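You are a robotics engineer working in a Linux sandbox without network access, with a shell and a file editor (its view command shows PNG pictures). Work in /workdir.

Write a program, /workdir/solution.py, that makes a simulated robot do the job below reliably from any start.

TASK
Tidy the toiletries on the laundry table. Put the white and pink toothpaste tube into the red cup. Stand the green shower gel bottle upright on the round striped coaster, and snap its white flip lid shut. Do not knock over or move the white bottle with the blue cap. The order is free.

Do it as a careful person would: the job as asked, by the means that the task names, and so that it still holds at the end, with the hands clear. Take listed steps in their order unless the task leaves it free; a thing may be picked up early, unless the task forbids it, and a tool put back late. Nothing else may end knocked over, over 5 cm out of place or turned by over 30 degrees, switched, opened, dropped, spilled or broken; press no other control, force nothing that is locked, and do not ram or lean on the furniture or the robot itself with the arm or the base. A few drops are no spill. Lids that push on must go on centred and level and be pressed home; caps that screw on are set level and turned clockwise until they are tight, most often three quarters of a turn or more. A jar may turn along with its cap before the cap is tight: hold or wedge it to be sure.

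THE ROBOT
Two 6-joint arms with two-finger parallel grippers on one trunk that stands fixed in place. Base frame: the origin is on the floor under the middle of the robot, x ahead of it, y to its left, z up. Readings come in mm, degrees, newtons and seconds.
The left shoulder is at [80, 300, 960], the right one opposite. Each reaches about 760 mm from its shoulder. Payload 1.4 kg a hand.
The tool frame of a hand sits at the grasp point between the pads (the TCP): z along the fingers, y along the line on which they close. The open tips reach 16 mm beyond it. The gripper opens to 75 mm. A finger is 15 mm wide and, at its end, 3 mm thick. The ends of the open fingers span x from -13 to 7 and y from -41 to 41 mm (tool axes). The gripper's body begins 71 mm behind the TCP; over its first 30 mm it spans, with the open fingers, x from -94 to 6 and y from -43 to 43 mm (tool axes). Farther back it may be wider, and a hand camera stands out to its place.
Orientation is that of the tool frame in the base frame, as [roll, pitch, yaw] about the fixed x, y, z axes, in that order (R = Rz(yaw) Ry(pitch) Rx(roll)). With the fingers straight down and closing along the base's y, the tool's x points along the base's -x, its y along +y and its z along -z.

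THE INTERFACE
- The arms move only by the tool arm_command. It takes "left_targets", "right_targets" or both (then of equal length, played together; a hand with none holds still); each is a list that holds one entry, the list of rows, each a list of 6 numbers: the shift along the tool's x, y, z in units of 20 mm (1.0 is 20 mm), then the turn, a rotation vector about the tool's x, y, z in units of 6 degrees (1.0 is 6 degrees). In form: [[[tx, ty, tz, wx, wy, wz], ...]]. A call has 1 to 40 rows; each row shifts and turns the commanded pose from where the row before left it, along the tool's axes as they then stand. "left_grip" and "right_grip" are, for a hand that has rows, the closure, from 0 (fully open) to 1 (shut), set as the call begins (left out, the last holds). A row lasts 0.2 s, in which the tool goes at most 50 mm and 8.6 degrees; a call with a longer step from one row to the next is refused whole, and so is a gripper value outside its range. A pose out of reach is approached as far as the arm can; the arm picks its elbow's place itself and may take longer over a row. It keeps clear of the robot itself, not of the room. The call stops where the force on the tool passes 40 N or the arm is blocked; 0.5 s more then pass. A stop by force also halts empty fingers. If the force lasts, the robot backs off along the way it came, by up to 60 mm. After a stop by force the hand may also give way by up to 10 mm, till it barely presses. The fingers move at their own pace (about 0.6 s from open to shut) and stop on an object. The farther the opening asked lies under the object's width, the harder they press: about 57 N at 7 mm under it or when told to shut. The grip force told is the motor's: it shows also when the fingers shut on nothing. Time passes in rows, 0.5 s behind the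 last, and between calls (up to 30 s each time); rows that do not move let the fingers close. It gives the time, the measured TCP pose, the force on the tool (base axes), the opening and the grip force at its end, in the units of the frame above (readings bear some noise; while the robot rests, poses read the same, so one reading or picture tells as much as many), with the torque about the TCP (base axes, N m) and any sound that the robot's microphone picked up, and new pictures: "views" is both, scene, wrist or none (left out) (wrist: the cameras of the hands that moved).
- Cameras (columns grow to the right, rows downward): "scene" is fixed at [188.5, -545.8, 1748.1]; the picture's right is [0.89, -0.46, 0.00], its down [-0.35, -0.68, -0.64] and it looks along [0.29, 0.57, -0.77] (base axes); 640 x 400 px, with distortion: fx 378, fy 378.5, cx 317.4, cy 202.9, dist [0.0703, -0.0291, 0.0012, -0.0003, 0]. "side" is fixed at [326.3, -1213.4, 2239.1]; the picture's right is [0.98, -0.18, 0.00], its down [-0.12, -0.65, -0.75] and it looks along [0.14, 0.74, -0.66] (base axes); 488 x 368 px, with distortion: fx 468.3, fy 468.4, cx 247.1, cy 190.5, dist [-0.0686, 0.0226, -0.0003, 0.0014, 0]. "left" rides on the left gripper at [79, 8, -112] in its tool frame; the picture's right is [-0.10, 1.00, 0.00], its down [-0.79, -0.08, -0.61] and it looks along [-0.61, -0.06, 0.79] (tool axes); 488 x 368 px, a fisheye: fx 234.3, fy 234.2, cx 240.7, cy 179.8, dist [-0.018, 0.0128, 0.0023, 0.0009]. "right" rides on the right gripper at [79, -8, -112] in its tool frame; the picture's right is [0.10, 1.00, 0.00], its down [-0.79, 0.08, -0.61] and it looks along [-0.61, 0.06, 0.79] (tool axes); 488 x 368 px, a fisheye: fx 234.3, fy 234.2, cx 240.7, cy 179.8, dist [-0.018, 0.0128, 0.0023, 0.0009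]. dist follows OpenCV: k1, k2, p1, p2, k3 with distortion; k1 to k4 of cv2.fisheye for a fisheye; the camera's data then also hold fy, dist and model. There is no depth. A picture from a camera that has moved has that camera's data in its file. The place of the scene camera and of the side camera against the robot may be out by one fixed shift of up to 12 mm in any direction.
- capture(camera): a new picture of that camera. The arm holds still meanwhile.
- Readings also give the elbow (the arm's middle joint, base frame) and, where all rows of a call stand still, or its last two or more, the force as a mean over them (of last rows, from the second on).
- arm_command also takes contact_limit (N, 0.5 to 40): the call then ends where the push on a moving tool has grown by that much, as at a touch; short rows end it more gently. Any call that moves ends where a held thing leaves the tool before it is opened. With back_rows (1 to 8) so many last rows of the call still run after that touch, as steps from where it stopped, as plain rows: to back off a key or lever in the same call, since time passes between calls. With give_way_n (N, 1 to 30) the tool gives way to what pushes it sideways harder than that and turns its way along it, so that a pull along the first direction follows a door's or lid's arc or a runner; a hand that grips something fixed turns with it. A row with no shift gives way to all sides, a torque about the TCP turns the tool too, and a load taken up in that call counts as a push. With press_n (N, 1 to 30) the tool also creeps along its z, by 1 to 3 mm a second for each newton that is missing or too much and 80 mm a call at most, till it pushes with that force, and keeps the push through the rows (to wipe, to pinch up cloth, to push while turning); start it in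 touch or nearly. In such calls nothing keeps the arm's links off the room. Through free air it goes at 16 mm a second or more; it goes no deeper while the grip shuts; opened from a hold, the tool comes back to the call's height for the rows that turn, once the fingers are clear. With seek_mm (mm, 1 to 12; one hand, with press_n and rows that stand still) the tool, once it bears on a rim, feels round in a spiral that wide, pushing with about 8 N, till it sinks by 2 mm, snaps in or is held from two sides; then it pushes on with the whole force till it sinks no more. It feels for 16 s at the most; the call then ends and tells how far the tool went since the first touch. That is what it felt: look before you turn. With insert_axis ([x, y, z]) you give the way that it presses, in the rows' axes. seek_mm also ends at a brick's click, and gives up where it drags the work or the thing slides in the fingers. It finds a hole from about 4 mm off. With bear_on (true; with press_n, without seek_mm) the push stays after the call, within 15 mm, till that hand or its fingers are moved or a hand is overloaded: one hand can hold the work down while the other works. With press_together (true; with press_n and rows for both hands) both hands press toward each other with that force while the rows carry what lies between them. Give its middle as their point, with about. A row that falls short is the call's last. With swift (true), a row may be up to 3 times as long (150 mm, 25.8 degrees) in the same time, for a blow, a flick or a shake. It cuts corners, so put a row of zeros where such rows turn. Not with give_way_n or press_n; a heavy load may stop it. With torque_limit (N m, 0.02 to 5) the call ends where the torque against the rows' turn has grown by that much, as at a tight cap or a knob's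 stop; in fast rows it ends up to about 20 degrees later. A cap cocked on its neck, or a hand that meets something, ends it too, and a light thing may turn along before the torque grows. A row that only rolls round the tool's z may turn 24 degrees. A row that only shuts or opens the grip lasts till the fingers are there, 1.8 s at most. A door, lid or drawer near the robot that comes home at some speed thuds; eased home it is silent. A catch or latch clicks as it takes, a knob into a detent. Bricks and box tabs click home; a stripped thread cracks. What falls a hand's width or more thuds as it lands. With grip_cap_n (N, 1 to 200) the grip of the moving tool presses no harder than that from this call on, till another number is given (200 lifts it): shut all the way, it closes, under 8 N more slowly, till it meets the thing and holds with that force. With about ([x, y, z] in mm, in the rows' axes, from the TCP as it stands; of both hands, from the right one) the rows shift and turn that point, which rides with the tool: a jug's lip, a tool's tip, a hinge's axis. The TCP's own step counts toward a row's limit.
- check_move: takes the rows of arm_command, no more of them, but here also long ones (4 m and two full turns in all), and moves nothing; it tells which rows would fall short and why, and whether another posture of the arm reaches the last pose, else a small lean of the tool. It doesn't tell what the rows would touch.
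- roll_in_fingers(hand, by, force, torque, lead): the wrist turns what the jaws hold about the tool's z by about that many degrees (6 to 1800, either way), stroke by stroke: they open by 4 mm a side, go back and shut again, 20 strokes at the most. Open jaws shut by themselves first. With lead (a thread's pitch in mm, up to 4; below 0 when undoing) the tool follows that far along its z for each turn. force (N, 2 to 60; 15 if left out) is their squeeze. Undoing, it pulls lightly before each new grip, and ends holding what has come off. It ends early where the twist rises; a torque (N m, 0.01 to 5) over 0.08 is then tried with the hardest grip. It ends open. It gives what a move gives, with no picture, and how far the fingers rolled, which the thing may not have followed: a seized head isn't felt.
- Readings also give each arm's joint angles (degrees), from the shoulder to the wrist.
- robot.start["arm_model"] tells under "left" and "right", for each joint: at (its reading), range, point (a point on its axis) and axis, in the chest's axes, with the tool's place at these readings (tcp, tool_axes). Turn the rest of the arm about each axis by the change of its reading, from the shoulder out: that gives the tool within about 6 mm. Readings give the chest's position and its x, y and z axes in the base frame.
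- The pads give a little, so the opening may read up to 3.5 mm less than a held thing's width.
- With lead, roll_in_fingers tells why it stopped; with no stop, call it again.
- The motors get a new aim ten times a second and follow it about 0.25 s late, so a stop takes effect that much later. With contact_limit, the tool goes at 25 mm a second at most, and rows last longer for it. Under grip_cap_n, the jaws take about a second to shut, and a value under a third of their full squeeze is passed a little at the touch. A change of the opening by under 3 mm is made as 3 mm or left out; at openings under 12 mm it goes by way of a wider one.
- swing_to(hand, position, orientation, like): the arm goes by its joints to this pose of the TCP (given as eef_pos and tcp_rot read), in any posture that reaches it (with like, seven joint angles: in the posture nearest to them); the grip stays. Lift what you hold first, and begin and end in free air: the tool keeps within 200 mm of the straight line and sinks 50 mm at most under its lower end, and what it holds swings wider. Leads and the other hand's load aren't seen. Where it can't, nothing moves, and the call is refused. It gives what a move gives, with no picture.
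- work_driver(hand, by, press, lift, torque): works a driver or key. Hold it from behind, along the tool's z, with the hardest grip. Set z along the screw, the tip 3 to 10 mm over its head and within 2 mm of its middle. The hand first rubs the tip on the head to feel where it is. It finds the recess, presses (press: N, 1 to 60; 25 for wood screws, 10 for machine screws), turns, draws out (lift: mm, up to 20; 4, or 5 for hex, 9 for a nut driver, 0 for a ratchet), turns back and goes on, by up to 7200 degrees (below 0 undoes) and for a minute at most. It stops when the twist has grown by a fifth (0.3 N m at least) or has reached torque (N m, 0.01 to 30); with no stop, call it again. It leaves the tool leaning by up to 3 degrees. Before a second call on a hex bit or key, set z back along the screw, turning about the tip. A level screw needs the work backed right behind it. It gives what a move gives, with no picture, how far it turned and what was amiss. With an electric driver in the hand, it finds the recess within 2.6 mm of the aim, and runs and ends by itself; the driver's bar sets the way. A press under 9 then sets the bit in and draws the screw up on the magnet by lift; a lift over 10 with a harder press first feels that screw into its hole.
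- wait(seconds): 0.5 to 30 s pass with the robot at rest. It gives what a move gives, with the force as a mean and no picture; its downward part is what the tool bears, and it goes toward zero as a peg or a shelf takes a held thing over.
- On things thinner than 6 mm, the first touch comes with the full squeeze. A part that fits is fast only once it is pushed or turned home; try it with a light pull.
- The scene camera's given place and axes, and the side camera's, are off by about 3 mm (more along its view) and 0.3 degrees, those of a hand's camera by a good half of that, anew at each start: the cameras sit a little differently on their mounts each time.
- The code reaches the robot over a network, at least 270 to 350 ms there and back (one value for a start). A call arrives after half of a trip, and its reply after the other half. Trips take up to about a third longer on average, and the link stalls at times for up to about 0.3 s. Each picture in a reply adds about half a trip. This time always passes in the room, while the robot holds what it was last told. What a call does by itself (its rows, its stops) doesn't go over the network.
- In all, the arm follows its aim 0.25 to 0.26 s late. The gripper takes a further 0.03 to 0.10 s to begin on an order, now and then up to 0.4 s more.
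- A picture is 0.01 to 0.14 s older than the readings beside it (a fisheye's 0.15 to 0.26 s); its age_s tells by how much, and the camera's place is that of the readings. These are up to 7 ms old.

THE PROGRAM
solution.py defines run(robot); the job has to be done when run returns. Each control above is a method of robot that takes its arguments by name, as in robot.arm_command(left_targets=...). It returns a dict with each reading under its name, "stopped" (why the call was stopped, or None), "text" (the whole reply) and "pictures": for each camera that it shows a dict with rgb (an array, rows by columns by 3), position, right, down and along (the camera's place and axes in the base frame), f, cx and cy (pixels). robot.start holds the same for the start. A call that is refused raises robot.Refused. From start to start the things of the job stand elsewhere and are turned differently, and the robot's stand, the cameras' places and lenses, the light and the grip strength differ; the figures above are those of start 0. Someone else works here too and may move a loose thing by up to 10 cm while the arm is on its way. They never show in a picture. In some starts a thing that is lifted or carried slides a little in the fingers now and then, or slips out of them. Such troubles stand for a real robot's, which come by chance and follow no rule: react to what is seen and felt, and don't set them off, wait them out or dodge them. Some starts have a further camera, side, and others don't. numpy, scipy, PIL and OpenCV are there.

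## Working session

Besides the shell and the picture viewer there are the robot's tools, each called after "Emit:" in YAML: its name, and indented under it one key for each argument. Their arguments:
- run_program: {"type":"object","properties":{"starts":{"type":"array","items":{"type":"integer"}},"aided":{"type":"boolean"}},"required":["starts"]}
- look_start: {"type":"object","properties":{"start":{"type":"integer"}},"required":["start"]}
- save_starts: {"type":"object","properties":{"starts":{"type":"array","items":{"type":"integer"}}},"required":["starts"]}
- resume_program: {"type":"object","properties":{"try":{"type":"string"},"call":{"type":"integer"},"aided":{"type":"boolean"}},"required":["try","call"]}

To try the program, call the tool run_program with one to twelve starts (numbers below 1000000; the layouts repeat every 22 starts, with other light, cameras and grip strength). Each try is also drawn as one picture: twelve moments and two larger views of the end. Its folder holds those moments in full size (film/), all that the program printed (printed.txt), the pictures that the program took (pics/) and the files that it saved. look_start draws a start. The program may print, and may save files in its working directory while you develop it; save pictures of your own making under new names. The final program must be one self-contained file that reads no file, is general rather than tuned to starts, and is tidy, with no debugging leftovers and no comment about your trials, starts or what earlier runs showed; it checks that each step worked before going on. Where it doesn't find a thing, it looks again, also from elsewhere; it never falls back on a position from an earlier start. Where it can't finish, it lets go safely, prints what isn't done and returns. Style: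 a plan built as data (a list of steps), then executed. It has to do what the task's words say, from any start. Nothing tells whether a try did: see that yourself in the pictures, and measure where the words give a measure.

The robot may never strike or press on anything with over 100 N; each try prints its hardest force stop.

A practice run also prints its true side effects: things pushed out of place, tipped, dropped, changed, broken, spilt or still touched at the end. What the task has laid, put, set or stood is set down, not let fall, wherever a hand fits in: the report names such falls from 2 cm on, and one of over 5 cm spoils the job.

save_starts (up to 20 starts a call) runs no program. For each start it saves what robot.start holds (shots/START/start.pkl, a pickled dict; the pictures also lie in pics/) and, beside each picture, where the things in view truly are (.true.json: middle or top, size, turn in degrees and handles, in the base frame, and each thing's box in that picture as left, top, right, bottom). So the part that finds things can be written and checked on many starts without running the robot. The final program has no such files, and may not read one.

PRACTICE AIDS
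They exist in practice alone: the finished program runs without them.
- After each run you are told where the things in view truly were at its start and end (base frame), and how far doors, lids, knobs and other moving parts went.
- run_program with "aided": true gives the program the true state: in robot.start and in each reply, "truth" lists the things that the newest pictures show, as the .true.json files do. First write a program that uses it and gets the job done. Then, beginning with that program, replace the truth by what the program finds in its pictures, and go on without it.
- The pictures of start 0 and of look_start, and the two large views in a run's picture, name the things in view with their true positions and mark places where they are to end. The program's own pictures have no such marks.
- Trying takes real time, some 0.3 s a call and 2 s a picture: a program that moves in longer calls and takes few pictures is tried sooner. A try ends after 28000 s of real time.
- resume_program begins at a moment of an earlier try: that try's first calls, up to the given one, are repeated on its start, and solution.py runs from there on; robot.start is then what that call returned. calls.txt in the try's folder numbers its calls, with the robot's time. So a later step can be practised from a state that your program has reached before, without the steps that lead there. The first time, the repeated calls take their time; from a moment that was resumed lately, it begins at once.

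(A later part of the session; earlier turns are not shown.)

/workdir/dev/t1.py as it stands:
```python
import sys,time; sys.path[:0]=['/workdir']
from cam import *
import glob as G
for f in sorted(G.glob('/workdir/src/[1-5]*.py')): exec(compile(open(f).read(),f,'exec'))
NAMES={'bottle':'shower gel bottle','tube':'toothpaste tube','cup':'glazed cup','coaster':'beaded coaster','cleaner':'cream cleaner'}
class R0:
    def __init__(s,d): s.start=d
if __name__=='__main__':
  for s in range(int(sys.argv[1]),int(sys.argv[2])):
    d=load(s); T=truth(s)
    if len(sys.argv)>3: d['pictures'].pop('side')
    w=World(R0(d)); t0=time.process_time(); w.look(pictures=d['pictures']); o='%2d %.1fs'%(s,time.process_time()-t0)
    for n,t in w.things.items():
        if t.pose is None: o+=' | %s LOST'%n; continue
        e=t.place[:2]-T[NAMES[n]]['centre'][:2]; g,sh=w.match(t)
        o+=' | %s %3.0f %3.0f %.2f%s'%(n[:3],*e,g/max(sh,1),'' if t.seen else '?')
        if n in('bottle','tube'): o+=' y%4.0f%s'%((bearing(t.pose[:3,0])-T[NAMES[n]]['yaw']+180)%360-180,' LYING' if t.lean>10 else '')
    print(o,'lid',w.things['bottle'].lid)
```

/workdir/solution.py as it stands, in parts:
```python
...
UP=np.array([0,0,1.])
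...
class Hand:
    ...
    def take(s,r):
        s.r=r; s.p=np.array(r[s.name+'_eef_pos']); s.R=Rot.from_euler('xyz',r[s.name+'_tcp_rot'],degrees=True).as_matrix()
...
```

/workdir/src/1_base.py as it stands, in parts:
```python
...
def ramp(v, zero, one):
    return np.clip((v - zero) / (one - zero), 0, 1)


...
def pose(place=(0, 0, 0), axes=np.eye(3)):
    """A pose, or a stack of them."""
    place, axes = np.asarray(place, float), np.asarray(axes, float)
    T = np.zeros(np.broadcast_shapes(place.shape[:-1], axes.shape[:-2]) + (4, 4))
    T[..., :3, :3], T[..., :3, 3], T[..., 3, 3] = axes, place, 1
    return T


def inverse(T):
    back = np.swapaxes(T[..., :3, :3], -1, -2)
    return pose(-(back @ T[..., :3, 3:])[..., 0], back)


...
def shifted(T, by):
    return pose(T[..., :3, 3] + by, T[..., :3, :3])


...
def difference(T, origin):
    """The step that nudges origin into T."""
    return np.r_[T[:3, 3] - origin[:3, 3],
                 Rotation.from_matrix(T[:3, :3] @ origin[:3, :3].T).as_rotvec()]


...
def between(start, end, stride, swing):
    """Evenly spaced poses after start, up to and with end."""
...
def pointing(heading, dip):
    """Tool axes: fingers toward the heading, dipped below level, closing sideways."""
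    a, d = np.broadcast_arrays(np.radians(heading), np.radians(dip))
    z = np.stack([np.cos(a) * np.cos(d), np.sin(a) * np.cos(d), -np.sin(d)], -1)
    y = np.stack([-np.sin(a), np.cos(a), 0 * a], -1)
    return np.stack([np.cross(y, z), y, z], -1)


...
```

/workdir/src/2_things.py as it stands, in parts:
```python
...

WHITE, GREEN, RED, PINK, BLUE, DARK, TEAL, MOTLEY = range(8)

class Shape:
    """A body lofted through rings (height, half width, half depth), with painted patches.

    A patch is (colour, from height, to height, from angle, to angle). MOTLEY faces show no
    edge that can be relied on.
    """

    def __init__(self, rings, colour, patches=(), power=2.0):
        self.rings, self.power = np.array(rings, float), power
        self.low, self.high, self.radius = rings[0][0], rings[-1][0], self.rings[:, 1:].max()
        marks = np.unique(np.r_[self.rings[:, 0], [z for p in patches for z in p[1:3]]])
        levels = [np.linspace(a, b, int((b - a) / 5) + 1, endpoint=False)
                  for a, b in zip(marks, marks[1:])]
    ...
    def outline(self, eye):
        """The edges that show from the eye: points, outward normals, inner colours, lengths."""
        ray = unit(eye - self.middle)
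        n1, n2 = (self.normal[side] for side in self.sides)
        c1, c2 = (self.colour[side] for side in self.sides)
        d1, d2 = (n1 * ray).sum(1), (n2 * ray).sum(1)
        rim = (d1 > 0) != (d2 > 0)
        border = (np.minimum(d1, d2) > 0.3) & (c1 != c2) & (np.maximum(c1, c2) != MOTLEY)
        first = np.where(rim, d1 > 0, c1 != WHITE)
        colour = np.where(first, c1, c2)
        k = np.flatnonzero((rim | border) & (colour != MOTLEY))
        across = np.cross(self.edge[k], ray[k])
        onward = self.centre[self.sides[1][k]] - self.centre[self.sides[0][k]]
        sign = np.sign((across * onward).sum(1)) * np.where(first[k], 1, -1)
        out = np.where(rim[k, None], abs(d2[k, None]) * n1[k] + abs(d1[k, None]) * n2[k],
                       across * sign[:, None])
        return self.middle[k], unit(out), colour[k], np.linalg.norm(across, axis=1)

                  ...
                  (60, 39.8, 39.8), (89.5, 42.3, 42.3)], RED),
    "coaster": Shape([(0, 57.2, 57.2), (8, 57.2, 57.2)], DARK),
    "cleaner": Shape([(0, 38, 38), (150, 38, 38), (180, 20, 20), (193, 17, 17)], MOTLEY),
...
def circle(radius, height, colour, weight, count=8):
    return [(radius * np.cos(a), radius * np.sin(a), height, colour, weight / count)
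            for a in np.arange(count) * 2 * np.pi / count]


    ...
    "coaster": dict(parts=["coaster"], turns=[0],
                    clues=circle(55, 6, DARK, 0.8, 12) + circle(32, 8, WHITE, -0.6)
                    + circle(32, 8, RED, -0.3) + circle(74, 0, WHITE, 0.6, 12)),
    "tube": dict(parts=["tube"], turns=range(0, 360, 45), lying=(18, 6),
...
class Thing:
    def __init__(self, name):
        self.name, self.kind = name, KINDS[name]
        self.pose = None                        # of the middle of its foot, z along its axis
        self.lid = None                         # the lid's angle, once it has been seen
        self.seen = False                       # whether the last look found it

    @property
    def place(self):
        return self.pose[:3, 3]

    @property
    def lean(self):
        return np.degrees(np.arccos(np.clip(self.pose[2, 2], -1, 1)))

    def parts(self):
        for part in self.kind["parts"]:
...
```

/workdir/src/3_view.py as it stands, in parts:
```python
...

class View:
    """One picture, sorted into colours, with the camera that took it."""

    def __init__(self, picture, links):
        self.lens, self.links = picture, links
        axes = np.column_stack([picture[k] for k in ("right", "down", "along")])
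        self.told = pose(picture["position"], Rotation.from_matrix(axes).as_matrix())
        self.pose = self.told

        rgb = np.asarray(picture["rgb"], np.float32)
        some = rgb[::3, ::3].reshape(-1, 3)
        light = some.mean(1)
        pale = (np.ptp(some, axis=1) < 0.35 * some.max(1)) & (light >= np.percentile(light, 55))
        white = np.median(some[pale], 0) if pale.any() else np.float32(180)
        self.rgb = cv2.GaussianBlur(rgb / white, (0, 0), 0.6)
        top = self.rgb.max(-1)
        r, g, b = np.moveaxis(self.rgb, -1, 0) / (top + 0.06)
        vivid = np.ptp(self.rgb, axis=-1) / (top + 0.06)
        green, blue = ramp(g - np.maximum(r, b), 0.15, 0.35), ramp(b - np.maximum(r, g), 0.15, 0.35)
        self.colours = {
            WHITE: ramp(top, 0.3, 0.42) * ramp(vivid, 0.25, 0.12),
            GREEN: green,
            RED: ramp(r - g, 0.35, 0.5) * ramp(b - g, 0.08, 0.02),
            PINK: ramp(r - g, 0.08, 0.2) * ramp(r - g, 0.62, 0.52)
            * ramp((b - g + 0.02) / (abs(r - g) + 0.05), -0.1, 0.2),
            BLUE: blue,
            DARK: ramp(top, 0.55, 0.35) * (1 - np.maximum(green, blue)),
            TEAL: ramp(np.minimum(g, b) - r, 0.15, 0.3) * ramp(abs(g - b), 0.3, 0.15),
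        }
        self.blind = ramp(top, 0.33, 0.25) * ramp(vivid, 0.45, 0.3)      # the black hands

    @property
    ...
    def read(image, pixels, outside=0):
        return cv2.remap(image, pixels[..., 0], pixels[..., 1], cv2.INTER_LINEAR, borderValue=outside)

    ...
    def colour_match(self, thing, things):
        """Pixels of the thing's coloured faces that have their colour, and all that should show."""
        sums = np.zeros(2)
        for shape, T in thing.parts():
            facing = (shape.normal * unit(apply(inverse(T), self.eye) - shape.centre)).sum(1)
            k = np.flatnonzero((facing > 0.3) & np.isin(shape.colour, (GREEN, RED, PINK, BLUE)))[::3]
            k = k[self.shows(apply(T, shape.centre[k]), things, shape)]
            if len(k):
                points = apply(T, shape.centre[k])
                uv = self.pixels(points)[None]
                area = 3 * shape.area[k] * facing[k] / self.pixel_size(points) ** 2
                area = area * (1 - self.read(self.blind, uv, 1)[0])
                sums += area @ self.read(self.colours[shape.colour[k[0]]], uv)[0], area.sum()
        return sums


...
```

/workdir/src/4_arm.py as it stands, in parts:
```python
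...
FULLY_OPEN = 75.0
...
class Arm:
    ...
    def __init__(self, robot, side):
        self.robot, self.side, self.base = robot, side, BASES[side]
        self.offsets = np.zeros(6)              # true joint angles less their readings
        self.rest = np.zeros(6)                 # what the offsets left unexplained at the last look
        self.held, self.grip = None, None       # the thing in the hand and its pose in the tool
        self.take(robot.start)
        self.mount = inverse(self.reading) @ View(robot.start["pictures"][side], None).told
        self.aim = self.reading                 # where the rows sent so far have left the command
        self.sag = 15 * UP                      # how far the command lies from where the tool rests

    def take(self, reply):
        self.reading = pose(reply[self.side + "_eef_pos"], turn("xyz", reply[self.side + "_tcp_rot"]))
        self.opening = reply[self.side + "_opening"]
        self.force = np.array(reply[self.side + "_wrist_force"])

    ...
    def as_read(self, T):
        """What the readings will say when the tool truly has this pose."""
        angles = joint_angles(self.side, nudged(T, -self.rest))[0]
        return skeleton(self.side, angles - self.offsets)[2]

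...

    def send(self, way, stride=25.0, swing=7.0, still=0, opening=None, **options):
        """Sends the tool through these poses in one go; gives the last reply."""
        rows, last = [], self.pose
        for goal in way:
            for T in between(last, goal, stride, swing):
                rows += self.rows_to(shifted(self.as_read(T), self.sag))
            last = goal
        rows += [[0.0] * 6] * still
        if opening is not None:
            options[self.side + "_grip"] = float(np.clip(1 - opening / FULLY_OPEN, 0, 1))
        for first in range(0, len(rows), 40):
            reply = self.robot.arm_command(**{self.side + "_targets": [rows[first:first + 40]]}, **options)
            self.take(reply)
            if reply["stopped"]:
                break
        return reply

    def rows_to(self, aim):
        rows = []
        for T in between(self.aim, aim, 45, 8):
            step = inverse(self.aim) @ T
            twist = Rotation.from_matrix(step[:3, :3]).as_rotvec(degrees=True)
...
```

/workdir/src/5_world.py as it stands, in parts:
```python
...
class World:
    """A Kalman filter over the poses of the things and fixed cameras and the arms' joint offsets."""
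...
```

```bash
cd /workdir; export OPENBLAS_NUM_THREADS=1; python3 - <<'E'
import re
p='src/2_things.py'; s=open(p).read()
s=s.replace("WHITE, GREEN, RED, PINK, BLUE, DARK, TEAL, MOTLEY = range(8)","WHITE, GREEN, RED, PINK, BLUE, DARK, TEAL, MOTLEY, STRIPED = range(9)")
s=s.replace("""A patch is (colour, from height, to height, from angle, to angle). MOTLEY faces show no
    edge that can be relied on.""","""A patch is (colour, from height, to height, from angle, to angle). MOTLEY and STRIPED faces
    show no edge that can be relied on.""")
s=s.replace("(np.maximum(c1, c2) != MOTLEY)","(np.maximum(c1, c2) < MOTLEY)").replace("(colour != MOTLEY))","(colour < MOTLEY))")
s=s.replace('''"coaster": Shape([(0, 57.2, 57.2), (8, 57.2, 57.2)], DARK),''','''"coaster": Shape([(0, 57.2, 57.2), (7.9, 57.2, 57.2), (8, 44, 44), (8.1, 26, 26)],
                     DARK, [(STRIPED, 8, 9, 0, 360)]),''')
s=s.replace('''clues=circle(55, 6, DARK, 0.8, 12) + circle(32, 8, WHITE, -0.6)
                    + circle(32, 8, RED, -0.3) + circle(74, 0, WHITE, 0.6, 12)),''','''clues=circle(15, 8, STRIPED, 0.3, 4) + circle(38, 8, STRIPED, 0.7, 12)
                    + circle(80, 0, STRIPED, -1, 12)),''')
open(p,'w').write(s)
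p='src/3_view.py'; s=open(p).read()
s=s.replace('''abs(g - b), 0.3, 0.15),
        }
''','''abs(g - b), 0.3, 0.15),
            STRIPED: np.maximum(self.stripes(2.5), self.stripes(6)),
        }
''')
s=s.replace('''    @property
    def eye(self):''','''    def stripes(self, blur):
        """Where the picture is full of contrast and, on the whole, of a warm brown."""
        mean = cv2.GaussianBlur(self.rgb, (0, 0), blur)
        top = mean.max(-1) + 0.06
        r, g, b = np.moveaxis(mean, -1, 0) / top
        contrast = cv2.GaussianBlur(np.linalg.norm(self.rgb - mean, axis=-1), (0, 0), blur) / top
        return (ramp(abs(r - g - 0.21), 0.14, 0.08) * ramp(abs(g - b - 0.17), 0.13, 0.07)
                * ramp(contrast, 0.08, 0.13))

    @property
    def eye(self):''')
s=s.replace('''np.isin(shape.colour, (GREEN, RED, PINK, BLUE)))[::3]''','''np.isin(shape.colour, TELLING))[::3]''')
s=s.replace('''class View:''','''TELLING = (GREEN, RED, PINK, BLUE, STRIPED)      # colours that tell a thing from its surroundings


class View:''')
open(p,'w').write(s)
E
python3 dev/t1.py 0 40 x
```

```text
 0 0.9s | cup   5   3 0.68 | cle   9   3 0.97 | bot   3   3 0.56 y 178 | coa   6   5 0.71 | tub   3   1 0.59 y  -0 lid 5
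 1 0.9s | cup   7  10 0.47 | cle   8  12 0.97 | bot   6   8 0.48 y 176 | coa   6  11 0.69 | tub   8   9 0.63 y   1 lid 0
 2 1.0s | cup -11   4 0.55 | cle -12   4 0.91 | bot -11   3 0.65 y  -0 | coa -11   4 0.67 | tub  -9   3 0.61 y   0 lid 70
 3 1.0s | cup   6   0 0.45 | cle   5  -1 0.97 | bot   5  -1 0.58 y  -1 | coa   5   0 0.73 | tub   6  -1 0.50 y   0 lid 70
 4 0.6s | cup   4   8 0.55 | cle   3   8 0.88 | bot   5   8 0.57 y  -2 | coa   4   8 0.73 | tub   6   9 0.47 y  -1 lid 70
 5 1.0s | cup  -2  -0 0.44 | cle  -1   0 0.96 | bot  -3  -2 0.66 y   0 | coa  -2   0 0.70 | tub  -2  -2 0.60 y   0 lid 75
 6 1.1s | cup   8  13 0.52 | cle  12  20 0.94 | bot   6  16 0.70 y   0 | coa   8  20 0.58 | tub   8  13 0.59 y   1 lid 75
 7 0.9s | cup   1   1 0.47 | cle   1  -0 0.93 | bot   1   0 0.40 y   1 | coa   1   1 0.92 | tub   1   1 0.36 y  -1 lid 70
 8 1.0s | cup   4   3 0.59 | cle   4   3 0.97 | bot   5   4 0.60 y  -3 | coa   5   4 0.64 | tub   5   4 0.44 y  -1 lid 70
 9 0.9s | cup   1   8 0.48 | cle   2   7 0.96 | bot   2   8 0.59 y  -3 | coa   2   9 0.93 | tub   1   8 0.50 y   1 lid 70
10 0.9s | cup   4   5 0.44 | cle   4   6 0.97 | bot   2   5 0.57 y   1 | coa   3   6 0.63 | tube LOST lid 65
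11 1.0s | cup  -8   7 0.58 | cle  -8   8 0.96 | bot  -9   7 0.39 y   3 | coa  -9  10 0.58 | tub  -8   8 0.53 y   1 lid 75
12 1.1s | cup  -5  -7 0.57 | cle  -5  -7 0.95 | bot  -5  -7 0.62 y   3 | coa  -5  -7 0.66 | tub  -4  -6 0.49 y  -2 lid 70
13 0.9s | cup   6   4 0.48 | cle   6   3 0.95 | bot   7   5 0.55 y   1 | coa -187 153 0.32 | tub   6   4 0.40 y 179 lid 70
14 1.0s | cup  -3  10 0.65 | cle  -3  12 0.96 | bot  -5  10 0.67 y   1 | coa  -4  11 0.70 | tub  -2   9 0.57 y  -1 lid 70
15 1.1s | cup  -6   2 0.47 | cle  -7   3 0.91 | bot  -9  -1 0.54 y   6 | coa  -9   2 0.82 | tub  -6  -0 0.50 y  -0 lid 70
16 1.0s | cup  -1  14 0.61 | cle   2  14 0.95 | bottle LOST | coa -74 -327 0.47 | tub   1  11 0.44 y  -2 lid None
17 0.8s | cup  -5   4 0.50 | cle  -6   5 0.90 | bot  -6   5 0.45 y   4 | coa  -6   5 0.93 | tub  -5   3 0.54 y  -0 lid 70
18 0.9s | cup  -9   8 0.47 | cle  -8   8 0.98 | bot -10   7 0.36 y  -1 | coa  -9   9 0.70 | tub  -7   7 0.50 y   1 lid 75
19 1.0s | cup  16   8 0.54 | cle  19  11 0.94 | bot  15  10 0.63 y   0 | coa  18  10 0.55 | tub  14   7 0.49 y   1 lid 80
20 1.0s | cup  -3 -10 0.57 | cle  -3 -13 0.98 | bot  -3 -10 0.35 y  -3 | coa  -2  -8 0.58 | tub  -4  -8 0.64 y  -0 lid 0
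21 1.0s | cup   2   2 0.52 | cle   1   1 0.98 | bot   2   2 0.68 y  -0 | coa   2   3 0.61 | tub   2   1 0.63 y   0 lid 75
22 0.9s | cup   0  -1 0.70 | cle   3  -1 0.98 | bot  -0  -2 0.60 y  -2 | coa   1   1 0.61 | tub   0  -2 0.60 y  -0 lid 70
23 1.0s | cup  -3   2 0.59 | cle  -2   2 0.97 | bot  -2   1 0.46 y  -5 | coa  -1   3 0.69 | tub  -2   2 0.65 y   0 lid 70
24 0.8s | cup  -6  14 0.49 | cle  -6  14 0.92 | bot  -7  13 0.55 y  -1 | coa  -7  15 0.80 | tube LOST lid 70
25 1.0s | cup   8   3 0.44 | cle   8   4 0.97 | bot   6   2 0.67 y   1 | coa  34 242 0.66 | tub  11   3 0.48 y   0 lid 80
26 0.8s | cup  -4   7 0.42 | cle  -5   9 0.97 | bot  -5   5 0.53 y   3 | coa  -4   8 0.76 | tub  -2   7 0.45 y   1 lid 70
27 1.0s | cup  -2  -5 0.41 | cle  -1  -6 0.96 | bot  -3  -6 0.60 y   0 | coa  -2  -5 0.68 | tub  -3  -6 0.51 y  -0 lid 70
28 0.9s | cup   5   9 0.60 | cle  11  14 0.97 | bot   5  12 0.69 y   0 | coa   8  14 0.50 | tub   5   9 0.44 y   0 lid 75
29 0.9s | cup   2  -7 0.57 | cle   1  -6 0.94 | bot  -1  -9 0.41 y  -3 | coa  -0  -8 0.59 | tube LOST lid 70
30 1.0s | cup   3   3 0.68 | cle   3   4 0.97 | bot   2   4 0.64 y  -2 | coa   3   4 0.53 | tub   2   2 0.46 y   0 lid 70
31 1.0s | cup  -0  12 0.63 | cle   5  20 0.94 | bot  -3  17 0.63 y  -3 | coa  -1  16 0.52 | tub  -3  11 0.52 y   0 lid 75
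32 1.0s | cup   2   3 0.50 | cle   2   2 0.97 | bot   1   1 0.55 y   0 | coa   2   2 0.66 | tub   3   1 0.41 y   0 lid 75
33 1.0s | cup  -4  10 0.54 | cle  -3  10 0.95 | bot  -4   9 0.49 y  -7 | coa  -3  11 0.78 | tub  -3  10 0.69 y   0 lid 75
34 1.0s | cup -11  -3 0.49 | cle -78 -251 0.32 | bot -12  -4 0.64 y   2 | coa -13  -4 0.53 | tub -11  -2 0.57 y   0 lid 70
35 0.9s | cup   1  -7 0.49 | cleaner LOST | bot   0  -8 0.71 y   1 | coa   1  -8 0.53 | tub   0  -6 0.49 y  -0 lid 70
36 0.8s | cup   3  -1 0.51 | cle   4  -2 0.92 | bottle LOST | coa   4   1 0.61 | tub   0  -1 0.46 y  -2 lid None
37 0.9s | cup  -1   3 0.48 | cle   1   3 0.96 | bot  -2   3 0.43 y  -4 | coa  -1   6 0.79 | tub  -3   2 0.43 y   2 lid 70
38 0.9s | cup  17  -1 0.51 | cle  20  -0 0.97 | bot  15  -0 0.38 y  -3 | coa -210 191 0.33 | tub  16  -3 0.47 y  -3 lid 55
39 0.9s | cup  -8   7 0.49 | cle  -9   9 0.96 | bot  -9   7 0.58 y  -0 | coa  -9   8 0.66 | tub  -7   7 0.56 y   1 lid 70
```

```bash
cd /workdir; cat > mk.sh <<'E'
#!/bin/bash
# mk.sh            -> final program;   mk.sh dev/x.py -> library + experiment
cd /workdir
if [ -z "$1" ]; then cat src/[1-9]*.py > solution.py; else cat src/[1-9]*.py dev/xlib.py "$1" > solution.py; fi
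python3 -c "
s=open('solution.py').read().rstrip()+'\n'; open('solution.py','w').write(s); compile(s,'solution.py','exec')"
E
chmod +x mk.sh
cat > dev/xlib.py <<'E'

np.set_printoptions(precision=1,suppress=True,linewidth=200)
NAMES={'bottle':'shower gel bottle','tube':'toothpaste tube','cup':'glazed cup','coaster':'beaded coaster','cleaner':'cream cleaner'}
def tr(reply): return {t['name']:t for t in reply.get('truth',[])}
def say(tag,arm,r):
    e=difference(arm.reading,arm.aim)
    print(tag,arm.side[0],'t',r['t'],'read',arm.reading[:3,3],'-aim',e[:3],e[3:]/RAD,'F',arm.force,'op',arm.opening,r[arm.side+'_grasp_force'],'stop',r['stopped'])
E
cat > dev/x1.py <<'E'
def run(robot):
    w=World(robot); L=w.arms['left']
    say('s',L,robot.start)
    r=L.send([pose([290,300,1100],L.pose[:3,:3]),pose([430,250,1100],pointing(-5,45))],still=2,opening=0); say('a',L,r)
    for goal in [pose([430,200,1020],pointing(-10,45)),pose([560,180,1100],pointing(-10,15)),pose([720,250,1120],pointing(-5,0)),pose([480,210,960],pointing(-10,45))]:
        for i in range(4):
            L.sag=L.aim[:3,3]-L.reading[:3,3]
            r=L.send([goal],still=1); e=difference(L.pose,goal); print('   err',e[:3],e[3:]/RAD); say('m',L,r)
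    r=L.send([shifted(goal,-90*UP)],stride=5,contact_limit=8); say('touch',L,r); print(r['text'])
    r=L.send([],still=3); say('still',L,r)
    r=L.send([],still=3); say('still',L,r)
    for d in (-5,-5,-5,-5,10,10,10,10):
        rows=L.rows_to(shifted(L.aim,d*UP))+[[0.]*6]*2
        r=robot.arm_command(left_targets=[rows]); L.take(r); say('d%d'%d,L,r)
    print(r['text'])
    r=robot.capture(camera='left'); print(r.keys(), r['text'])
E
./mk.sh dev/x1.py
```

```text
(no output)
```

Emit:
run_program:
  starts: [0]
  aided: true

```text
start 0: the program ran to its end; ended at 40 s after 30 calls; force stops 0; side effects: none; picture: runs/005_start0/film.png
truly, at the start (base frame, mm): toothpaste tube middle [511.0, -172.0, 982.0], turned -32.0 degrees; glazed cup middle [665.0, 116.0, 945.0], turned 91.0 degrees; shower gel bottle middle [479.0, 14.0, 988.0], turned 72.0 degrees; beaded coaster middle [568.0, 329.0, 904.0], turned 100.0 degrees; shower gel bottle flip lid middle [464.0, 19.0, 1097.0], turned to 70.0 degrees (shut 0.0, open 150.0); cream cleaner middle [938.0, 197.0, 1003.0], turned 153.0 degrees; laundry table right drawer middle [566.0, -373.0, 798.0], slid to 0.0 (shut 0.0, open 270.0); laundry table left drawer middle [566.0, 132.0, 798.0], slid to 0.0 (shut 0.0, open 270.0); spray bottle middle [500.0, -640.0, 1035.0], turned -90.0 degrees
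truly, at the end (base frame, mm): toothpaste tube middle [511.0, -172.0, 982.0], turned -32.0 degrees; glazed cup middle [665.0, 116.0, 945.0], turned 91.0 degrees; shower gel bottle middle [479.0, 14.0, 988.0], turned 72.0 degrees; beaded coaster middle [568.0, 329.0, 904.0], turned 100.0 degrees; shower gel bottle flip lid middle [464.0, 19.0, 1097.0], turned to 70.0 degrees (shut 0.0, open 150.0); cream cleaner middle [938.0, 197.0, 1003.0], turned 153.0 degrees; laundry table right drawer middle [566.0, -373.0, 798.0], slid to 0.0 (shut 0.0, open 270.0); laundry table left drawer middle [566.0, 132.0, 798.0], slid to 0.0 (shut 0.0, open 270.0); spray bottle middle [500.0, -640.0, 1035.0], turned -90.0 degrees
truly, parts that move: shower gel bottle flip lid turns from 0 (shut) to 150 (open) degrees: 70 at the start, 70 to 70 on the way, 70 at the end; laundry table right drawer slides from 0 (shut) to 270 (open) mm: 0 at the start, 0 to 0 on the way, 0 at the end; laundry table left drawer slides from 0 (shut) to 270 (open) mm: 0 at the start, 0 to 0 on the way, 0 at the end; fuse box cover turns from 0 (shut) to 100 (open) degrees: -0 at the start, -0 to -0 on the way, -0 at the end
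[0.4, 0.5, 0.6]
right_wrist_torque: [0.0, 0.04, -0.01]
right_opening: 75.1
right_grasp_force: 0.0
right_joint angles: [0.4, 8.0, 0.0, 118.3, 53.6, 90.4, -0.3]
right_elbow: [116.8, -300.2, 1220.9]
left joints allow a turn about the tool's z of: [120.0, -120.0]
chest position: [0.3, 0.0, 959.9]
chest axes: [[1.0, 0.0, 0.0], [0.0, 1.0, 0.0], [0.0, 0.0, 1.0]]
still l t 26.0 read [323.4 279.9 938.9] -aim [-4109.9  1463.8  -444.2] [ 2.9 33.8  7.1] F [2.6 0.2 0.6] op 0.0 43.7 stop None
still l t 27.5 read [323.3 279.9 938.9] -aim [-4110.   1463.8  -444.2] [ 2.9 33.8  7.1] F [ 3.8 -0.2  1.2] op 0.0 43.9 stop None
d-5 l t 28.9 read [320.8 279.9 934.3] -aim [-4112.5  1463.8  -443.8] [ 2.9 33.9  7.1] F [3.3 0.5 0.9] op 0.0 43.2 stop None
d-5 l t 30.4 read [318.1 280.  930.1] -aim [-4115.2  1463.9  -443. ] [ 2.9 33.8  7.1] F [3.2 0.2 1.4] op 0.0 43.7 stop None
d-5 l t 31.8 read [315.4 280.2 926.6] -aim [-4117.9  1464.1  -441.5] [ 2.9 33.8  7.1] F [2.9 0.5 0.9] op 0.0 44.2 stop None
d-5 l t 33.2 read [312.4 280.6 921.1] -aim [-4120.9  1464.5  -442. ] [ 2.9 33.9  7.1] F [3.3 0.3 0.9] op 0.0 43.7 stop None
d10 l t 34.6 read [315.7 280.2 928.9] -aim [-4117.6  1464.1  -444.2] [ 2.9 33.5  7.1] F [-1.6  0.  -0.9] op 0.0 43.9 stop None
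d10 l t 36.1 read [322.3 279.5 938.6] -aim [-4111.   1463.4  -444.5] [ 2.8 33.1  7.1] F [-2.7  0.9 -1. ] op 0.0 43.5 stop None
d10 l t 37.5 read [328.2 279.2 947.3] -aim [-4105.1  1463.1  -445.8] [ 2.8 33.1  7.1] F [-2.   0.  -1.3] op 0.0 43.6 stop None
d10 l t 39.0 read [333.7 279.1 955.7] -aim [-4099.6  1463.   -447.4] [ 2.8 33.   7.2] F [-2.4  0.3 -1.7] op 0.0 43.4 stop None
t: 39.0
left_eef_pos: [333.7, 279.1, 955.7]
left_tcp_rot: [-179.2, 11.9, 177.8]
left_wrist_force: [-2.4, 0.3, -1.7]
left_mean force: [-3.72, 0.63, -1.8]
left_wrist_torque: [0.0, -0.04, -0.04]
left_opening: 0.0
left_grasp_force: 43.4
left_joint angles: [3.8, -0.7, 0.0, 109.9, 58.9, 89.5, 1.6]
left_elbow: [76.9, 299.0, 1224.0]
right_eef_pos: [305.9, -299.7, 884.2]
right_tcp_rot: [-179.6, 0.1, -179.4]
right_wrist_force: [0.7, 0.8, -0.1]
right_mean force: [0.3, -0.08, 0.25]
right_wrist_torque: [0.0, 0.04, 0.01]
right_opening: 75.1
right_grasp_force: 0.1
right_joint angles: [0.4, 8.0, 0.0, 118.3, 53.6, 90.4, -0.3]
right_elbow: [116.8, -300.2, 1220.9]
left joints allow a turn about the tool's z of: [120.0, -120.0]
chest position: [0.3, 0.0, 959.9]
chest axes: [[1.0, 0.0, 0.0], [0.0, 1.0, 0.0], [0.0, 0.0, 1.0]]
dict_keys(['stopped', 'text', 'taken', 'truth', 'pictures']) taken
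```

```bash
cd /workdir; head -60 runs/005_start0/printed.txt | cut -c1-220; cat runs/005_start0/calls.txt | cut -c1-150 | head -12
```

```text
s l t 0.0 read [307.1 299.6 885.1] -aim [0. 0. 0.] [0. 0. 0.] F [-0.3 -0.1  0.4] op 75.1 0.1 stop None
a l t 2.2 read [ 297.   300.4 1032.8] -aim [-133.    50.4  -82.2] [ 1.6 44.9  4.6] F [-2.2  0.8 -2.7] op 0.0 44.1 stop None
   err [-133.1  100.4   12.9] [ 3.5 44.8  9.3]
m l t 3.2 read [ 296.9  300.4 1032.9] -aim [-266.1  150.8  -69.3] [ 3.5 44.8  9.3] F [-2.9 -0.8 -2.8] op 0.0 43.5 stop None
   err [-133.1  100.3   12.7] [ 3.5 44.8  9.3]
m l t 4.2 read [ 296.9  300.3 1032.7] -aim [-399.2  251.1  -56.6] [ 3.5 44.8  9.3] F [-0.2 -0.1  0.8] op 0.0 43.7 stop None
   err [-133.3   99.8   12.8] [ 3.6 44.9  9.2]
m l t 5.3 read [ 296.7  299.8 1032.8] -aim [-532.5  350.9  -43.8] [ 3.6 44.9  9.2] F [-1.  -0.9 -0.8] op 0.0 44.0 stop None
   err [-133.1   99.5   12.7] [ 3.5 44.8  9.5]
m l t 6.3 read [ 296.9  299.5 1032.7] -aim [-665.6  450.4  -31.1] [ 3.5 44.8  9.5] F [-0.6 -0.4  1.3] op 0.0 43.3 stop None
   err [-263.3  120.   -69.7] [ 6.1 75.7  8.4]
m l t 7.3 read [ 296.7  300.  1030.3] -aim [-928.9  570.4 -100.8] [ 6.1 75.7  8.4] F [-2.   0.6  0. ] op 0.0 43.6 stop None
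   err [-263.1  119.6  -70.2] [ 5.9 75.9  8.7]
m l t 8.5 read [ 296.9  299.6 1029.8] -aim [-1192.   690.  -171.] [ 5.9 75.9  8.7] F [-5.8 -0.5 -2.4] op 0.0 44.0 stop None
   err [-262.8  119.   -70.3] [ 6.  75.9  8.7]
m l t 9.5 read [ 297.2  299.  1029.7] -aim [-1454.8   809.   -241.3] [ 6.  75.9  8.7] F [-0.3  0.2  1. ] op 0.0 43.7 stop None
   err [-262.3  119.4  -72.1] [ 6.1 76.2  8.6]
m l t 10.6 read [ 297.7  299.4 1027.9] -aim [-1717.1   928.4  -313.4] [ 6.1 76.2  8.6] F [ 0.7 -0.1  1. ] op 0.0 44.3 stop None
   err [-422.3   48.9  -93.5] [ 3.5 91.8  4. ]
m l t 11.7 read [ 297.7  298.9 1026.5] -aim [-2139.4   977.3  -406.9] [ 3.5 91.8  4. ] F [ 0.6  0.4 -0.1] op 0.0 43.7 stop None
   err [-421.9   49.1  -94.8] [ 3.5 92.2  4.1]
m l t 12.8 read [ 298.1  299.1 1025.2] -aim [-2561.3  1026.4  -501.7] [ 3.5 92.2  4.1] F [1.2 0.1 2. ] op 0.0 44.2 stop None
   err [-422.7   49.1  -95.8] [ 3.4 92.4  4. ]
m l t 13.8 read [ 297.3  299.1 1024.2] -aim [-2984.   1075.5  -597.5] [ 3.4 92.4  4. ] F [-1.7  0.3 -0.5] op 0.0 43.8 stop None
   err [-422.6   49.3  -97.3] [ 3.6 92.8  4.2]
m l t 15.0 read [ 297.4  299.3 1022.7] -aim [-3406.6  1124.8  -694.8] [ 3.6 92.8  4.2] F [-1.5  0.1 -0.1] op 0.0 43.9 stop None
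   err [-182.3   89.6   61.2] [ 3.9 48.1  9.8]
m l t 16.1 read [ 297.7  299.6 1021.2] -aim [-3588.9  1214.4  -633.6] [ 3.9 48.1  9.8] F [0.  0.5 2.5] op 0.0 44.0 stop None
   err [-182.2   89.6   60.9] [ 3.8 48.1  9.8]
m l t 17.1 read [ 297.8  299.6 1020.9] -aim [-3771.1  1304.   -572.7] [ 3.8 48.1  9.8] F [-0.1  0.6  0.6] op 0.0 44.1 stop None
   err [-182.2   89.9   59.6] [ 3.7 48.5 10.1]
m l t 18.1 read [ 297.8  299.9 1019.6] -aim [-3953.3  1393.9  -513.1] [ 3.7 48.5 10.1] F [0.  0.3 1.5] op 0.0 43.5 stop None
   err [-182.6   89.1   58.4] [ 4.  48.9 10.2]
m l t 19.3 read [ 297.4  299.1 1018.4] -aim [-4135.9  1483.   -454.7] [ 4.  48.9 10.2] F [-3.5  0.6 -1.2] op 0.0 43.9 stop None
touch l t 24.5 read [323.7 280.2 939.2] -aim [-4109.6  1464.1  -443.9] [ 2.9 33.8  7.2] F [ 6.5 -1.1  2.4] op 0.0 43.5 stop None
t: 24.5
left_eef_pos: [323.7, 280.2, 939.2]
left_tcp_rot: [-179.2, 11.1, 177.8]
left_wrist_force: [6.5, -1.1, 2.4]
left_wrist_torque: [0.07, 0.05, 0.04]
left_opening: 0.0
left_grasp_force: 43.5
left_joint angles: [3.7, -1.7, 0.0, 114.7, 55.9, 89.5, 1.5]
left_elbow: [72.1, 299.0, 1223.9]
right_eef_pos: [305.9, -299.7, 884.2]
right_tcp_rot: [-179.6, 0.1, -179.4]
right_wrist_force: [0.4, 0.5, 0.6]
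right_wrist_torque: [0.0, 0.04, -0.01]
right_opening: 75.1
right_grasp_force: 0.0
right_joint angles: [0.4, 8.0, 0.0, 118.3, 53.6, 90.4, -0.3]
right_elbow: [116.8, -300.2, 1220.9]
left joints allow a turn about the tool's z of: [120.0, -120.0]
chest position: [0.3, 0.0, 959.9]
chest axes: [[1.0, 0.0, 0.0], [0.0, 1.0, 0.0], [0.0, 0.0, 1.0]]
still l t 26.0 read [323.4 279.9 938.9] -aim [-4109.9  1463.8  -444.2] [ 2.9 33.8  7.1] F [2.6 0.2 0.6] op 0.0 43.7 stop None
still l t 27.5 read [323.3 279.9 938.9] -aim [-4110.   1463.8  -444.2] [ 2.9 33.8  7.1] F [ 3.8 -0.2  1.2] op 0.0 43.9 stop None
d-5 l t 28.9 read [320.8 279.9 934.3] -aim [-4112.5  1463.8  -443.8] [ 2.9 33.9  7.1] F [3.3 0.5 0.9] op 0.0 43.2 stop None
d-5 l t 30.4 read [318.1 280.  930.1] -aim [-4115.2  1463.9  -443. ] [ 2.9 33.8  7.1] F [3.2 0.2 1.4] op 0.0 43.7 stop None
d-5 l t 31.8 read [315.4 280.2 926.6] -aim [-4117.9  1464.1  -441.5] [ 2.9 33.8  7.1] F [2.9 0.5 0.9] op 0.0 44.2 stop None
1 2.2 s arm_command
2 3.2 s arm_command
3 4.2 s arm_command
4 5.3 s arm_command
5 6.3 s arm_command
6 7.3 s arm_command
7 8.5 s arm_command
8 9.5 s arm_command
9 10.6 s arm_command
10 11.7 s arm_command
11 12.8 s arm_command
12 13.8 s arm_command
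```

```bash
cd /workdir; cat > dev/x1.py <<'E'
def brief(r): return ' / '.join(l for l in r['text'].split('\n') if not l.startswith(('right_','left_','chest','t:')))
def run(robot):
    w=World(robot); L=w.arms['left']
    r=L.send([pose([290,300,1100],L.pose[:3,:3])],still=2,opening=0); say('a',L,r); print(list(r.keys())); print(brief(r)); print(r['left_joint angles'])
    for i in range(2):
        r=robot.arm_command(left_targets=[[[0.]*6]*2]); L.take(r); say('still',L,r); print(brief(r))
    r=robot.arm_command(left_targets=[[[0,0,1.,0,0,0]]*2+[[0.]*6]]); L.take(r); say('down40',L,r); print(brief(r))
    r=robot.arm_command(left_targets=[[[0,0,1.,0,0,0]]*2+[[0.]*6]]); L.take(r); say('down40',L,r); print(brief(r))
    r=robot.check_move(left_targets=[[[0,0,-2.,0,0,0]]*6]); print(r.keys(),r['text'])
E
./mk.sh dev/x1.py; grep -n "^L\|^ left" runs/004_start1/printed.txt | head -4 | cut -c1-200
```

```text
(no output)
```

Emit:
run_program:
  starts: [0]
  aided: true

```text
start 0: the program ran to its end; ended at 8 s after 6 calls; force stops 0; side effects: none; picture: runs/006_start0/film.png
truly, at the start (base frame, mm): toothpaste tube middle [511.0, -172.0, 982.0], turned -32.0 degrees; glazed cup middle [665.0, 116.0, 945.0], turned 91.0 degrees; shower gel bottle middle [479.0, 14.0, 988.0], turned 72.0 degrees; beaded coaster middle [568.0, 329.0, 904.0], turned 100.0 degrees; shower gel bottle flip lid middle [464.0, 19.0, 1097.0], turned to 70.0 degrees (shut 0.0, open 150.0); cream cleaner middle [938.0, 197.0, 1003.0], turned 153.0 degrees; laundry table right drawer middle [566.0, -373.0, 798.0], slid to 0.0 (shut 0.0, open 270.0); laundry table left drawer middle [566.0, 132.0, 798.0], slid to 0.0 (shut 0.0, open 270.0); spray bottle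 middle [500.0, -640.0, 1035.0], turned -90.0 degrees
truly, at the end (base frame, mm): toothpaste tube middle [511.0, -172.0, 982.0], turned -32.0 degrees; glazed cup middle [665.0, 116.0, 945.0], turned 91.0 degrees; shower gel bottle middle [479.0, 14.0, 988.0], turned 72.0 degrees; beaded coaster middle [568.0, 329.0, 904.0], turned 100.0 degrees; shower gel bottle flip lid middle [464.0, 19.0, 1097.0], turned to 70.0 degrees (shut 0.0, open 150.0); cream cleaner middle [938.0, 197.0, 1003.0], turned 153.0 degrees; laundry table right drawer middle [566.0, -373.0, 798.0], slid to 0.0 (shut 0.0, open 270.0); laundry table left drawer middle [566.0, 132.0, 798.0], slid to 0.0 (shut 0.0, open 270.0); spray bottle middle [500.0, -640.0, 1035.0], turned -90.0 degrees
truly, parts that move: shower gel bottle flip lid turns from 0 (shut) to 150 (open) degrees: 70 at the start, 70 to 70 on the way, 70 at the end; laundry table right drawer slides from 0 (shut) to 270 (open) mm: 0 at the start, 0 to 0 on the way, 0 at the end; laundry table left drawer slides from 0 (shut) to 270 (open) mm: 0 at the start, 0 to 0 on the way, 0 at the end; fuse box cover turns from 0 (shut) to 100 (open) degrees: -0 at the start, -0 to -0 on the way, -0 at the end
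a l t 2.2 read [ 296.9  300.1 1033. ] -aim [  6.9   0.1 -82. ] [0.  0.5 0. ] F [-3.1  1.1 -3.5] op 0.0 44.1 stop None
['stopped', 'text', 't', 'left_eef_pos', 'left_tcp_rot', 'left_wrist_force', 'left_wrist_torque', 'left_opening', 'left_grasp_force', 'left_joint angles', 'left_elbow', 'left hand out of reach, approached as far as the arm can', 'right_eef_pos', 'right_tcp_rot', 'right_wrist_force', 'right_wrist_torque', 'right_opening', 'right_grasp_force', 'right_joint angles', 'right_elbow', "left joints allow a turn about the tool's z of", 'chest position', 'chest axes', 'truth', 'pictures']
left hand out of reach, approached as far as the arm can: row 6 (row 6: joint 4 at its end (1 is at the shoulder); short by 7.0 mm and 0.0 degrees) / left joints allow a turn about the tool's z of: [100.0, -100.0]
[-0.3, 2.9, 0.0, 89.4, 87.6, 89.6, -0.3]
still l t 3.4 read [ 297.   300.2 1033.1] -aim [  7.    0.2 -81.9] [0.  0.4 0. ] F [-1.9 -0.6 -2.3] op 0.0 43.5 stop None
left joints allow a turn about the tool's z of: [100.0, -100.0]
still l t 4.6 read [ 297.1  300.2 1033.2] -aim [  7.1   0.2 -81.8] [0.  0.4 0. ] F [-0.9 -1.4 -2. ] op 0.0 43.2 stop None
left joints allow a turn about the tool's z of: [100.0, -100.0]
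down40 l t 6.1 read [298.2 300.1 995.5] -aim [   8.2    0.1 -119.5] [0.  0.5 0. ] F [ 3.4 -0.6  1.4] op 0.0 43.7 stop None
left joints allow a turn about the tool's z of: [120.0, -120.0]
down40 l t 7.5 read [298.5 299.7 957.2] -aim [   8.5   -0.3 -157.8] [-0. -0.  0.] F [2.6 1.  1.5] op 0.0 44.0 stop None
left joints allow a turn about the tool's z of: [120.0, -120.0]
dict_keys(['stopped', 'text', 'left hand would fall short', 'truth', 'pictures']) left hand would fall short: row 3, 4, 5, 6 (row 3: joint 4 at its end (1 is at the shoulder); short by 39.0 mm and 0.0 degrees; no clear posture reaches the last pose from here)
```

```bash
cd /workdir; python3 - <<'E'
p='src/4_arm.py'; s=open(p).read()
s=s.replace('''        self.aim = self.reading                 # where the rows sent so far have left the command
        self.sag = 15 * UP                      # how far the command lies from where the tool rests
''','')
i=s.index('    def send(')
s=s[:i]+'''    def send(self, way, stride=25.0, swing=7.0, still=0, opening=None, **options):
        """Sends the tool through these poses in one go; tells what stopped it early, if anything."""
        rows, aim = [], self.reading
        for start, goal in zip([self.pose, *way], way):
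            for true in between(start, goal, stride, swing):
                for T in between(aim, self.as_read(true), 45, 8):
                    step, aim = inverse(aim) @ T, T
                    twist = Rotation.from_matrix(step[:3, :3]).as_rotvec(degrees=True)
                    rows.append(np.r_[step[:3, 3] / 20, twist / 6].tolist())
        rows += [[0.0] * 6] * still
        if opening is not None:
            options[self.side + "_grip"] = float(np.clip(1 - opening / FULLY_OPEN, 0, 1))
        for first in range(0, len(rows), 40):
            reply = self.robot.arm_command(**{self.side + "_targets": [rows[first:first + 40]]}, **options)
            self.take(reply)
            if reply["stopped"] or "out of reach" in reply["text"]:
                return reply["stopped"] or "out of reach"
        return None


'''
s=s.replace('''    def take(self, reply):
''','''    def take(self, reply):
        self.reply = reply
''')
open(p,'w').write(s)
E
cat > dev/xlib.py <<'E'

np.set_printoptions(precision=1,suppress=True,linewidth=200)
NAMES={'bottle':'shower gel bottle','tube':'toothpaste tube','cup':'glazed cup','coaster':'beaded coaster','cleaner':'cream cleaner'}
def tr(reply): return {t['name']:t for t in reply.get('truth',[])}
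def brief(r): return ' / '.join(l for l in r['text'].split('\n') if not l.startswith(('right_','left_','chest','t:','left joints','right joints')))
def say(tag,arm,goal=None):
    r=arm.reply; e=difference(arm.pose,arm.pose if goal is None else goal)
    print(tag,arm.side[0],'t',r['t'],'at',arm.pose[:3,3],'err',e[:3],e[3:]/RAD,'F',arm.force,'op',arm.opening,r[arm.side+'_grasp_force'],brief(r))
E
cat > dev/x1.py <<'E'
def run(robot):
    w=World(robot); L=w.arms['left']
    g=pose([430,250,1100],pointing(-5,45))
    L.send([pose([290,300,1000],L.pose[:3,:3]),g],still=2,opening=0); say('a',L,g)
    for goal in [pose([430,200,1020],pointing(-10,45)),pose([560,180,1100],pointing(-10,15)),pose([720,250,1120],pointing(-5,0)),pose([480,210,960],pointing(-10,45))]:
        for i in range(4):
            L.send([goal],still=1); say('m',L,goal)
    L.send([shifted(goal,-90*UP)],stride=5,contact_limit=8); say('touch',L)
    L.send([],still=3); say('still',L)
    L.send([],still=3); say('still',L)
    for d in (-5,-5,-5,-5,10,10,10,10):
        L.send([shifted(L.pose,d*UP)],still=2); say('d%d'%d,L)
    L.send([shifted(goal,-90*UP)],stride=2,contact_limit=3); say('touch',L)
    L.send([shifted(L.pose,20*UP)],still=2); say('up20',L)
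    L.send([shifted(L.pose,-60*UP)],stride=10,still=2); say('ram',L)
    L.send([],still=3); say('still',L)
    L.send([shifted(L.pose,40*UP)],still=2); say('up40',L)
E
./mk.sh dev/x1.py
```

```text
(no output)
```

Emit:
run_program:
  starts: [0]

```text
start 0: the program ran to its end; ended at 55 s after 33 calls; force stops 0; side effects: none; picture: runs/007_start0/film.png
truly, at the start (base frame, mm): toothpaste tube middle [511.0, -172.0, 982.0], turned -32.0 degrees; glazed cup middle [665.0, 116.0, 945.0], turned 91.0 degrees; shower gel bottle middle [479.0, 14.0, 988.0], turned 72.0 degrees; beaded coaster middle [568.0, 329.0, 904.0], turned 100.0 degrees; shower gel bottle flip lid middle [464.0, 19.0, 1097.0], turned to 70.0 degrees (shut 0.0, open 150.0); cream cleaner middle [938.0, 197.0, 1003.0], turned 153.0 degrees; laundry table right drawer middle [566.0, -373.0, 798.0], slid to 0.0 (shut 0.0, open 270.0); laundry table left drawer middle [566.0, 132.0, 798.0], slid to 0.0 (shut 0.0, open 270.0); spray bottle middle [500.0, -640.0, 1035.0], turned -90.0 degrees
truly, at the end (base frame, mm): toothpaste tube middle [511.0, -172.0, 982.0], turned -32.0 degrees; glazed cup middle [665.0, 116.0, 945.0], turned 91.0 degrees; shower gel bottle middle [479.0, 14.0, 988.0], turned 72.0 degrees; beaded coaster middle [568.0, 329.0, 904.0], turned 100.0 degrees; shower gel bottle flip lid middle [464.0, 19.0, 1097.0], turned to 70.0 degrees (shut 0.0, open 150.0); cream cleaner middle [938.0, 197.0, 1003.0], turned 153.0 degrees; laundry table left drawer middle [566.0, 132.0, 798.0], slid to 0.0 (shut 0.0, open 270.0); laundry table right drawer middle [566.0, -373.0, 798.0], slid to 0.0 (shut 0.0, open 270.0); cleaning sponge middle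 [850.0, 380.0, 915.0]; spray bottle middle [500.0, -640.0, 1035.0], turned -90.0 degrees
truly, parts that move: shower gel bottle flip lid turns from 0 (shut) to 150 (open) degrees: 70 at the start, 70 to 70 on the way, 70 at the end; laundry table right drawer slides from 0 (shut) to 270 (open) mm: 0 at the start, 0 to 0 on the way, 0 at the end; laundry table left drawer slides from 0 (shut) to 270 (open) mm: 0 at the start, 0 to 0 on the way, 0 at the end; fuse box cover turns from 0 (shut) to 100 (open) degrees: -0 at the start, -0 to -0 on the way, -0 at the end; cream cleaner flip lid turns from 0 (shut) to 150 (open) degrees: -0 at the start, -0 to -0 on the way, -0 at the end
1 0.1] F [-10.6   1.   -2.6] op 0.0 43.8 
m l t 20.6 at [ 720.9  250.  1120. ] err [0.9 0.  0. ] [-0.2 -0.   0.1] F [-6.   0.5 -1. ] op 0.0 43.5 
m l t 21.8 at [ 720.7  249.5 1120.2] err [ 0.7 -0.5  0.2] [-0.1 -0.  -0.2] F [-2.6 -0.4 -0.4] op 0.0 44.1 
m l t 25.3 at [486.4 213.3 957.6] err [ 6.4  3.3 -2.4] [ 0.   0.  -0.2] F [4.2 0.3 1.2] op 0.0 43.3 
m l t 26.5 at [479.3 208.5 960. ] err [-0.7 -1.5 -0. ] [-0.2 -0.2 -0.1] F [ 5.6 -0.6  1.1] op 0.0 43.4 
m l t 27.8 at [478.6 209.5 959.4] err [-1.4 -0.5 -0.6] [-0.1 -0.1  0. ] F [ 3.5 -0.3  0.1] op 0.0 43.7 
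m l t 29.1 at [478.7 209.7 959.3] err [-1.3 -0.3 -0.7] [-0.1 -0.1  0.1] F [ 1.6 -0.1 -0.6] op 0.0 43.5 
touch l t 32.1 at [478.7 209.8 924.8] err [0. 0. 0.] [0. 0. 0.] F [-1.3  0.2 -1.2] op 0.0 43.7 stopped in row 11 (left hand): the force on the tool changed by as much as was asked; the commanded pose now lies on the row's line, as far along as the tool got
still l t 33.5 at [478.7 209.7 924.8] err [0. 0. 0.] [0. 0. 0.] F [-1.8  1.1 -0.9] op 0.0 44.3 
still l t 34.9 at [478.7 209.7 924.9] err [0. 0. 0.] [0. 0. 0.] F [-1.5  1.  -0.5] op 0.0 44.0 
d-5 l t 36.4 at [479.9 209.2 925.1] err [0. 0. 0.] [0. 0. 0.] F [-0.6 -0.2  1.7] op 0.0 44.1 
d-5 l t 37.8 at [479.9 208.8 924.1] err [0. 0. 0.] [0. 0. 0.] F [-1.1  0.8  5.5] op 0.0 44.2 
d-5 l t 39.2 at [479.8 208.9 923.7] err [0. 0. 0.] [0. 0. 0.] F [-3.   1.4  8.6] op 0.0 44.0 
d-5 l t 40.6 at [479.5 209.  923.5] err [0. 0. 0.] [0. 0. 0.] F [-3.2  0.5 11. ] op 0.0 43.8 
d10 l t 42.0 at [479.7 209.3 924.1] err [0. 0. 0.] [0. 0. 0.] F [-4.2  1.2  4.2] op 0.0 43.8 
d10 l t 43.5 at [476.8 209.6 924.7] err [0. 0. 0.] [0. 0. 0.] F [-3.8  1.9 -1.4] op 0.0 44.3 
d10 l t 44.9 at [475.2 209.5 928.2] err [0. 0. 0.] [0. 0. 0.] F [ 0.2  0.6 -2.3] op 0.0 43.8 
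d10 l t 46.3 at [476.  209.5 936.6] err [0. 0. 0.] [0. 0. 0.] F [ 0.3 -0.7 -2.9] op 0.0 44.2 
touch l t 47.6 at [477.4 209.6 937.2] err [0. 0. 0.] [0. 0. 0.] F [1.1 0.  0.9] op 0.0 43.9 stopped in row 2 (left hand): the force on the tool changed by as much as was asked; the commanded pose now lies on the row's line, as far along as the tool got
up20 l t 49.0 at [475.1 209.7 948.8] err [0. 0. 0.] [0. 0. 0.] F [-0.4  0.5 -2.9] op 0.0 43.5 
ram l t 51.6 at [479.5 209.3 922.7] err [0. 0. 0.] [0. 0. 0.] F [-9.   1.5 14.7] op 0.0 43.3 
still l t 53.1 at [479.5 209.3 922.7] err [0. 0. 0.] [0. 0. 0.] F [-8.8  1.7 14.9] op 0.0 43.8 
up40 l t 54.7 at [478.6 209.9 933.4] err [0. 0. 0.] [0. 0. 0.] F [-2.6  0.5 -1.8] op 0.0 44.3
```

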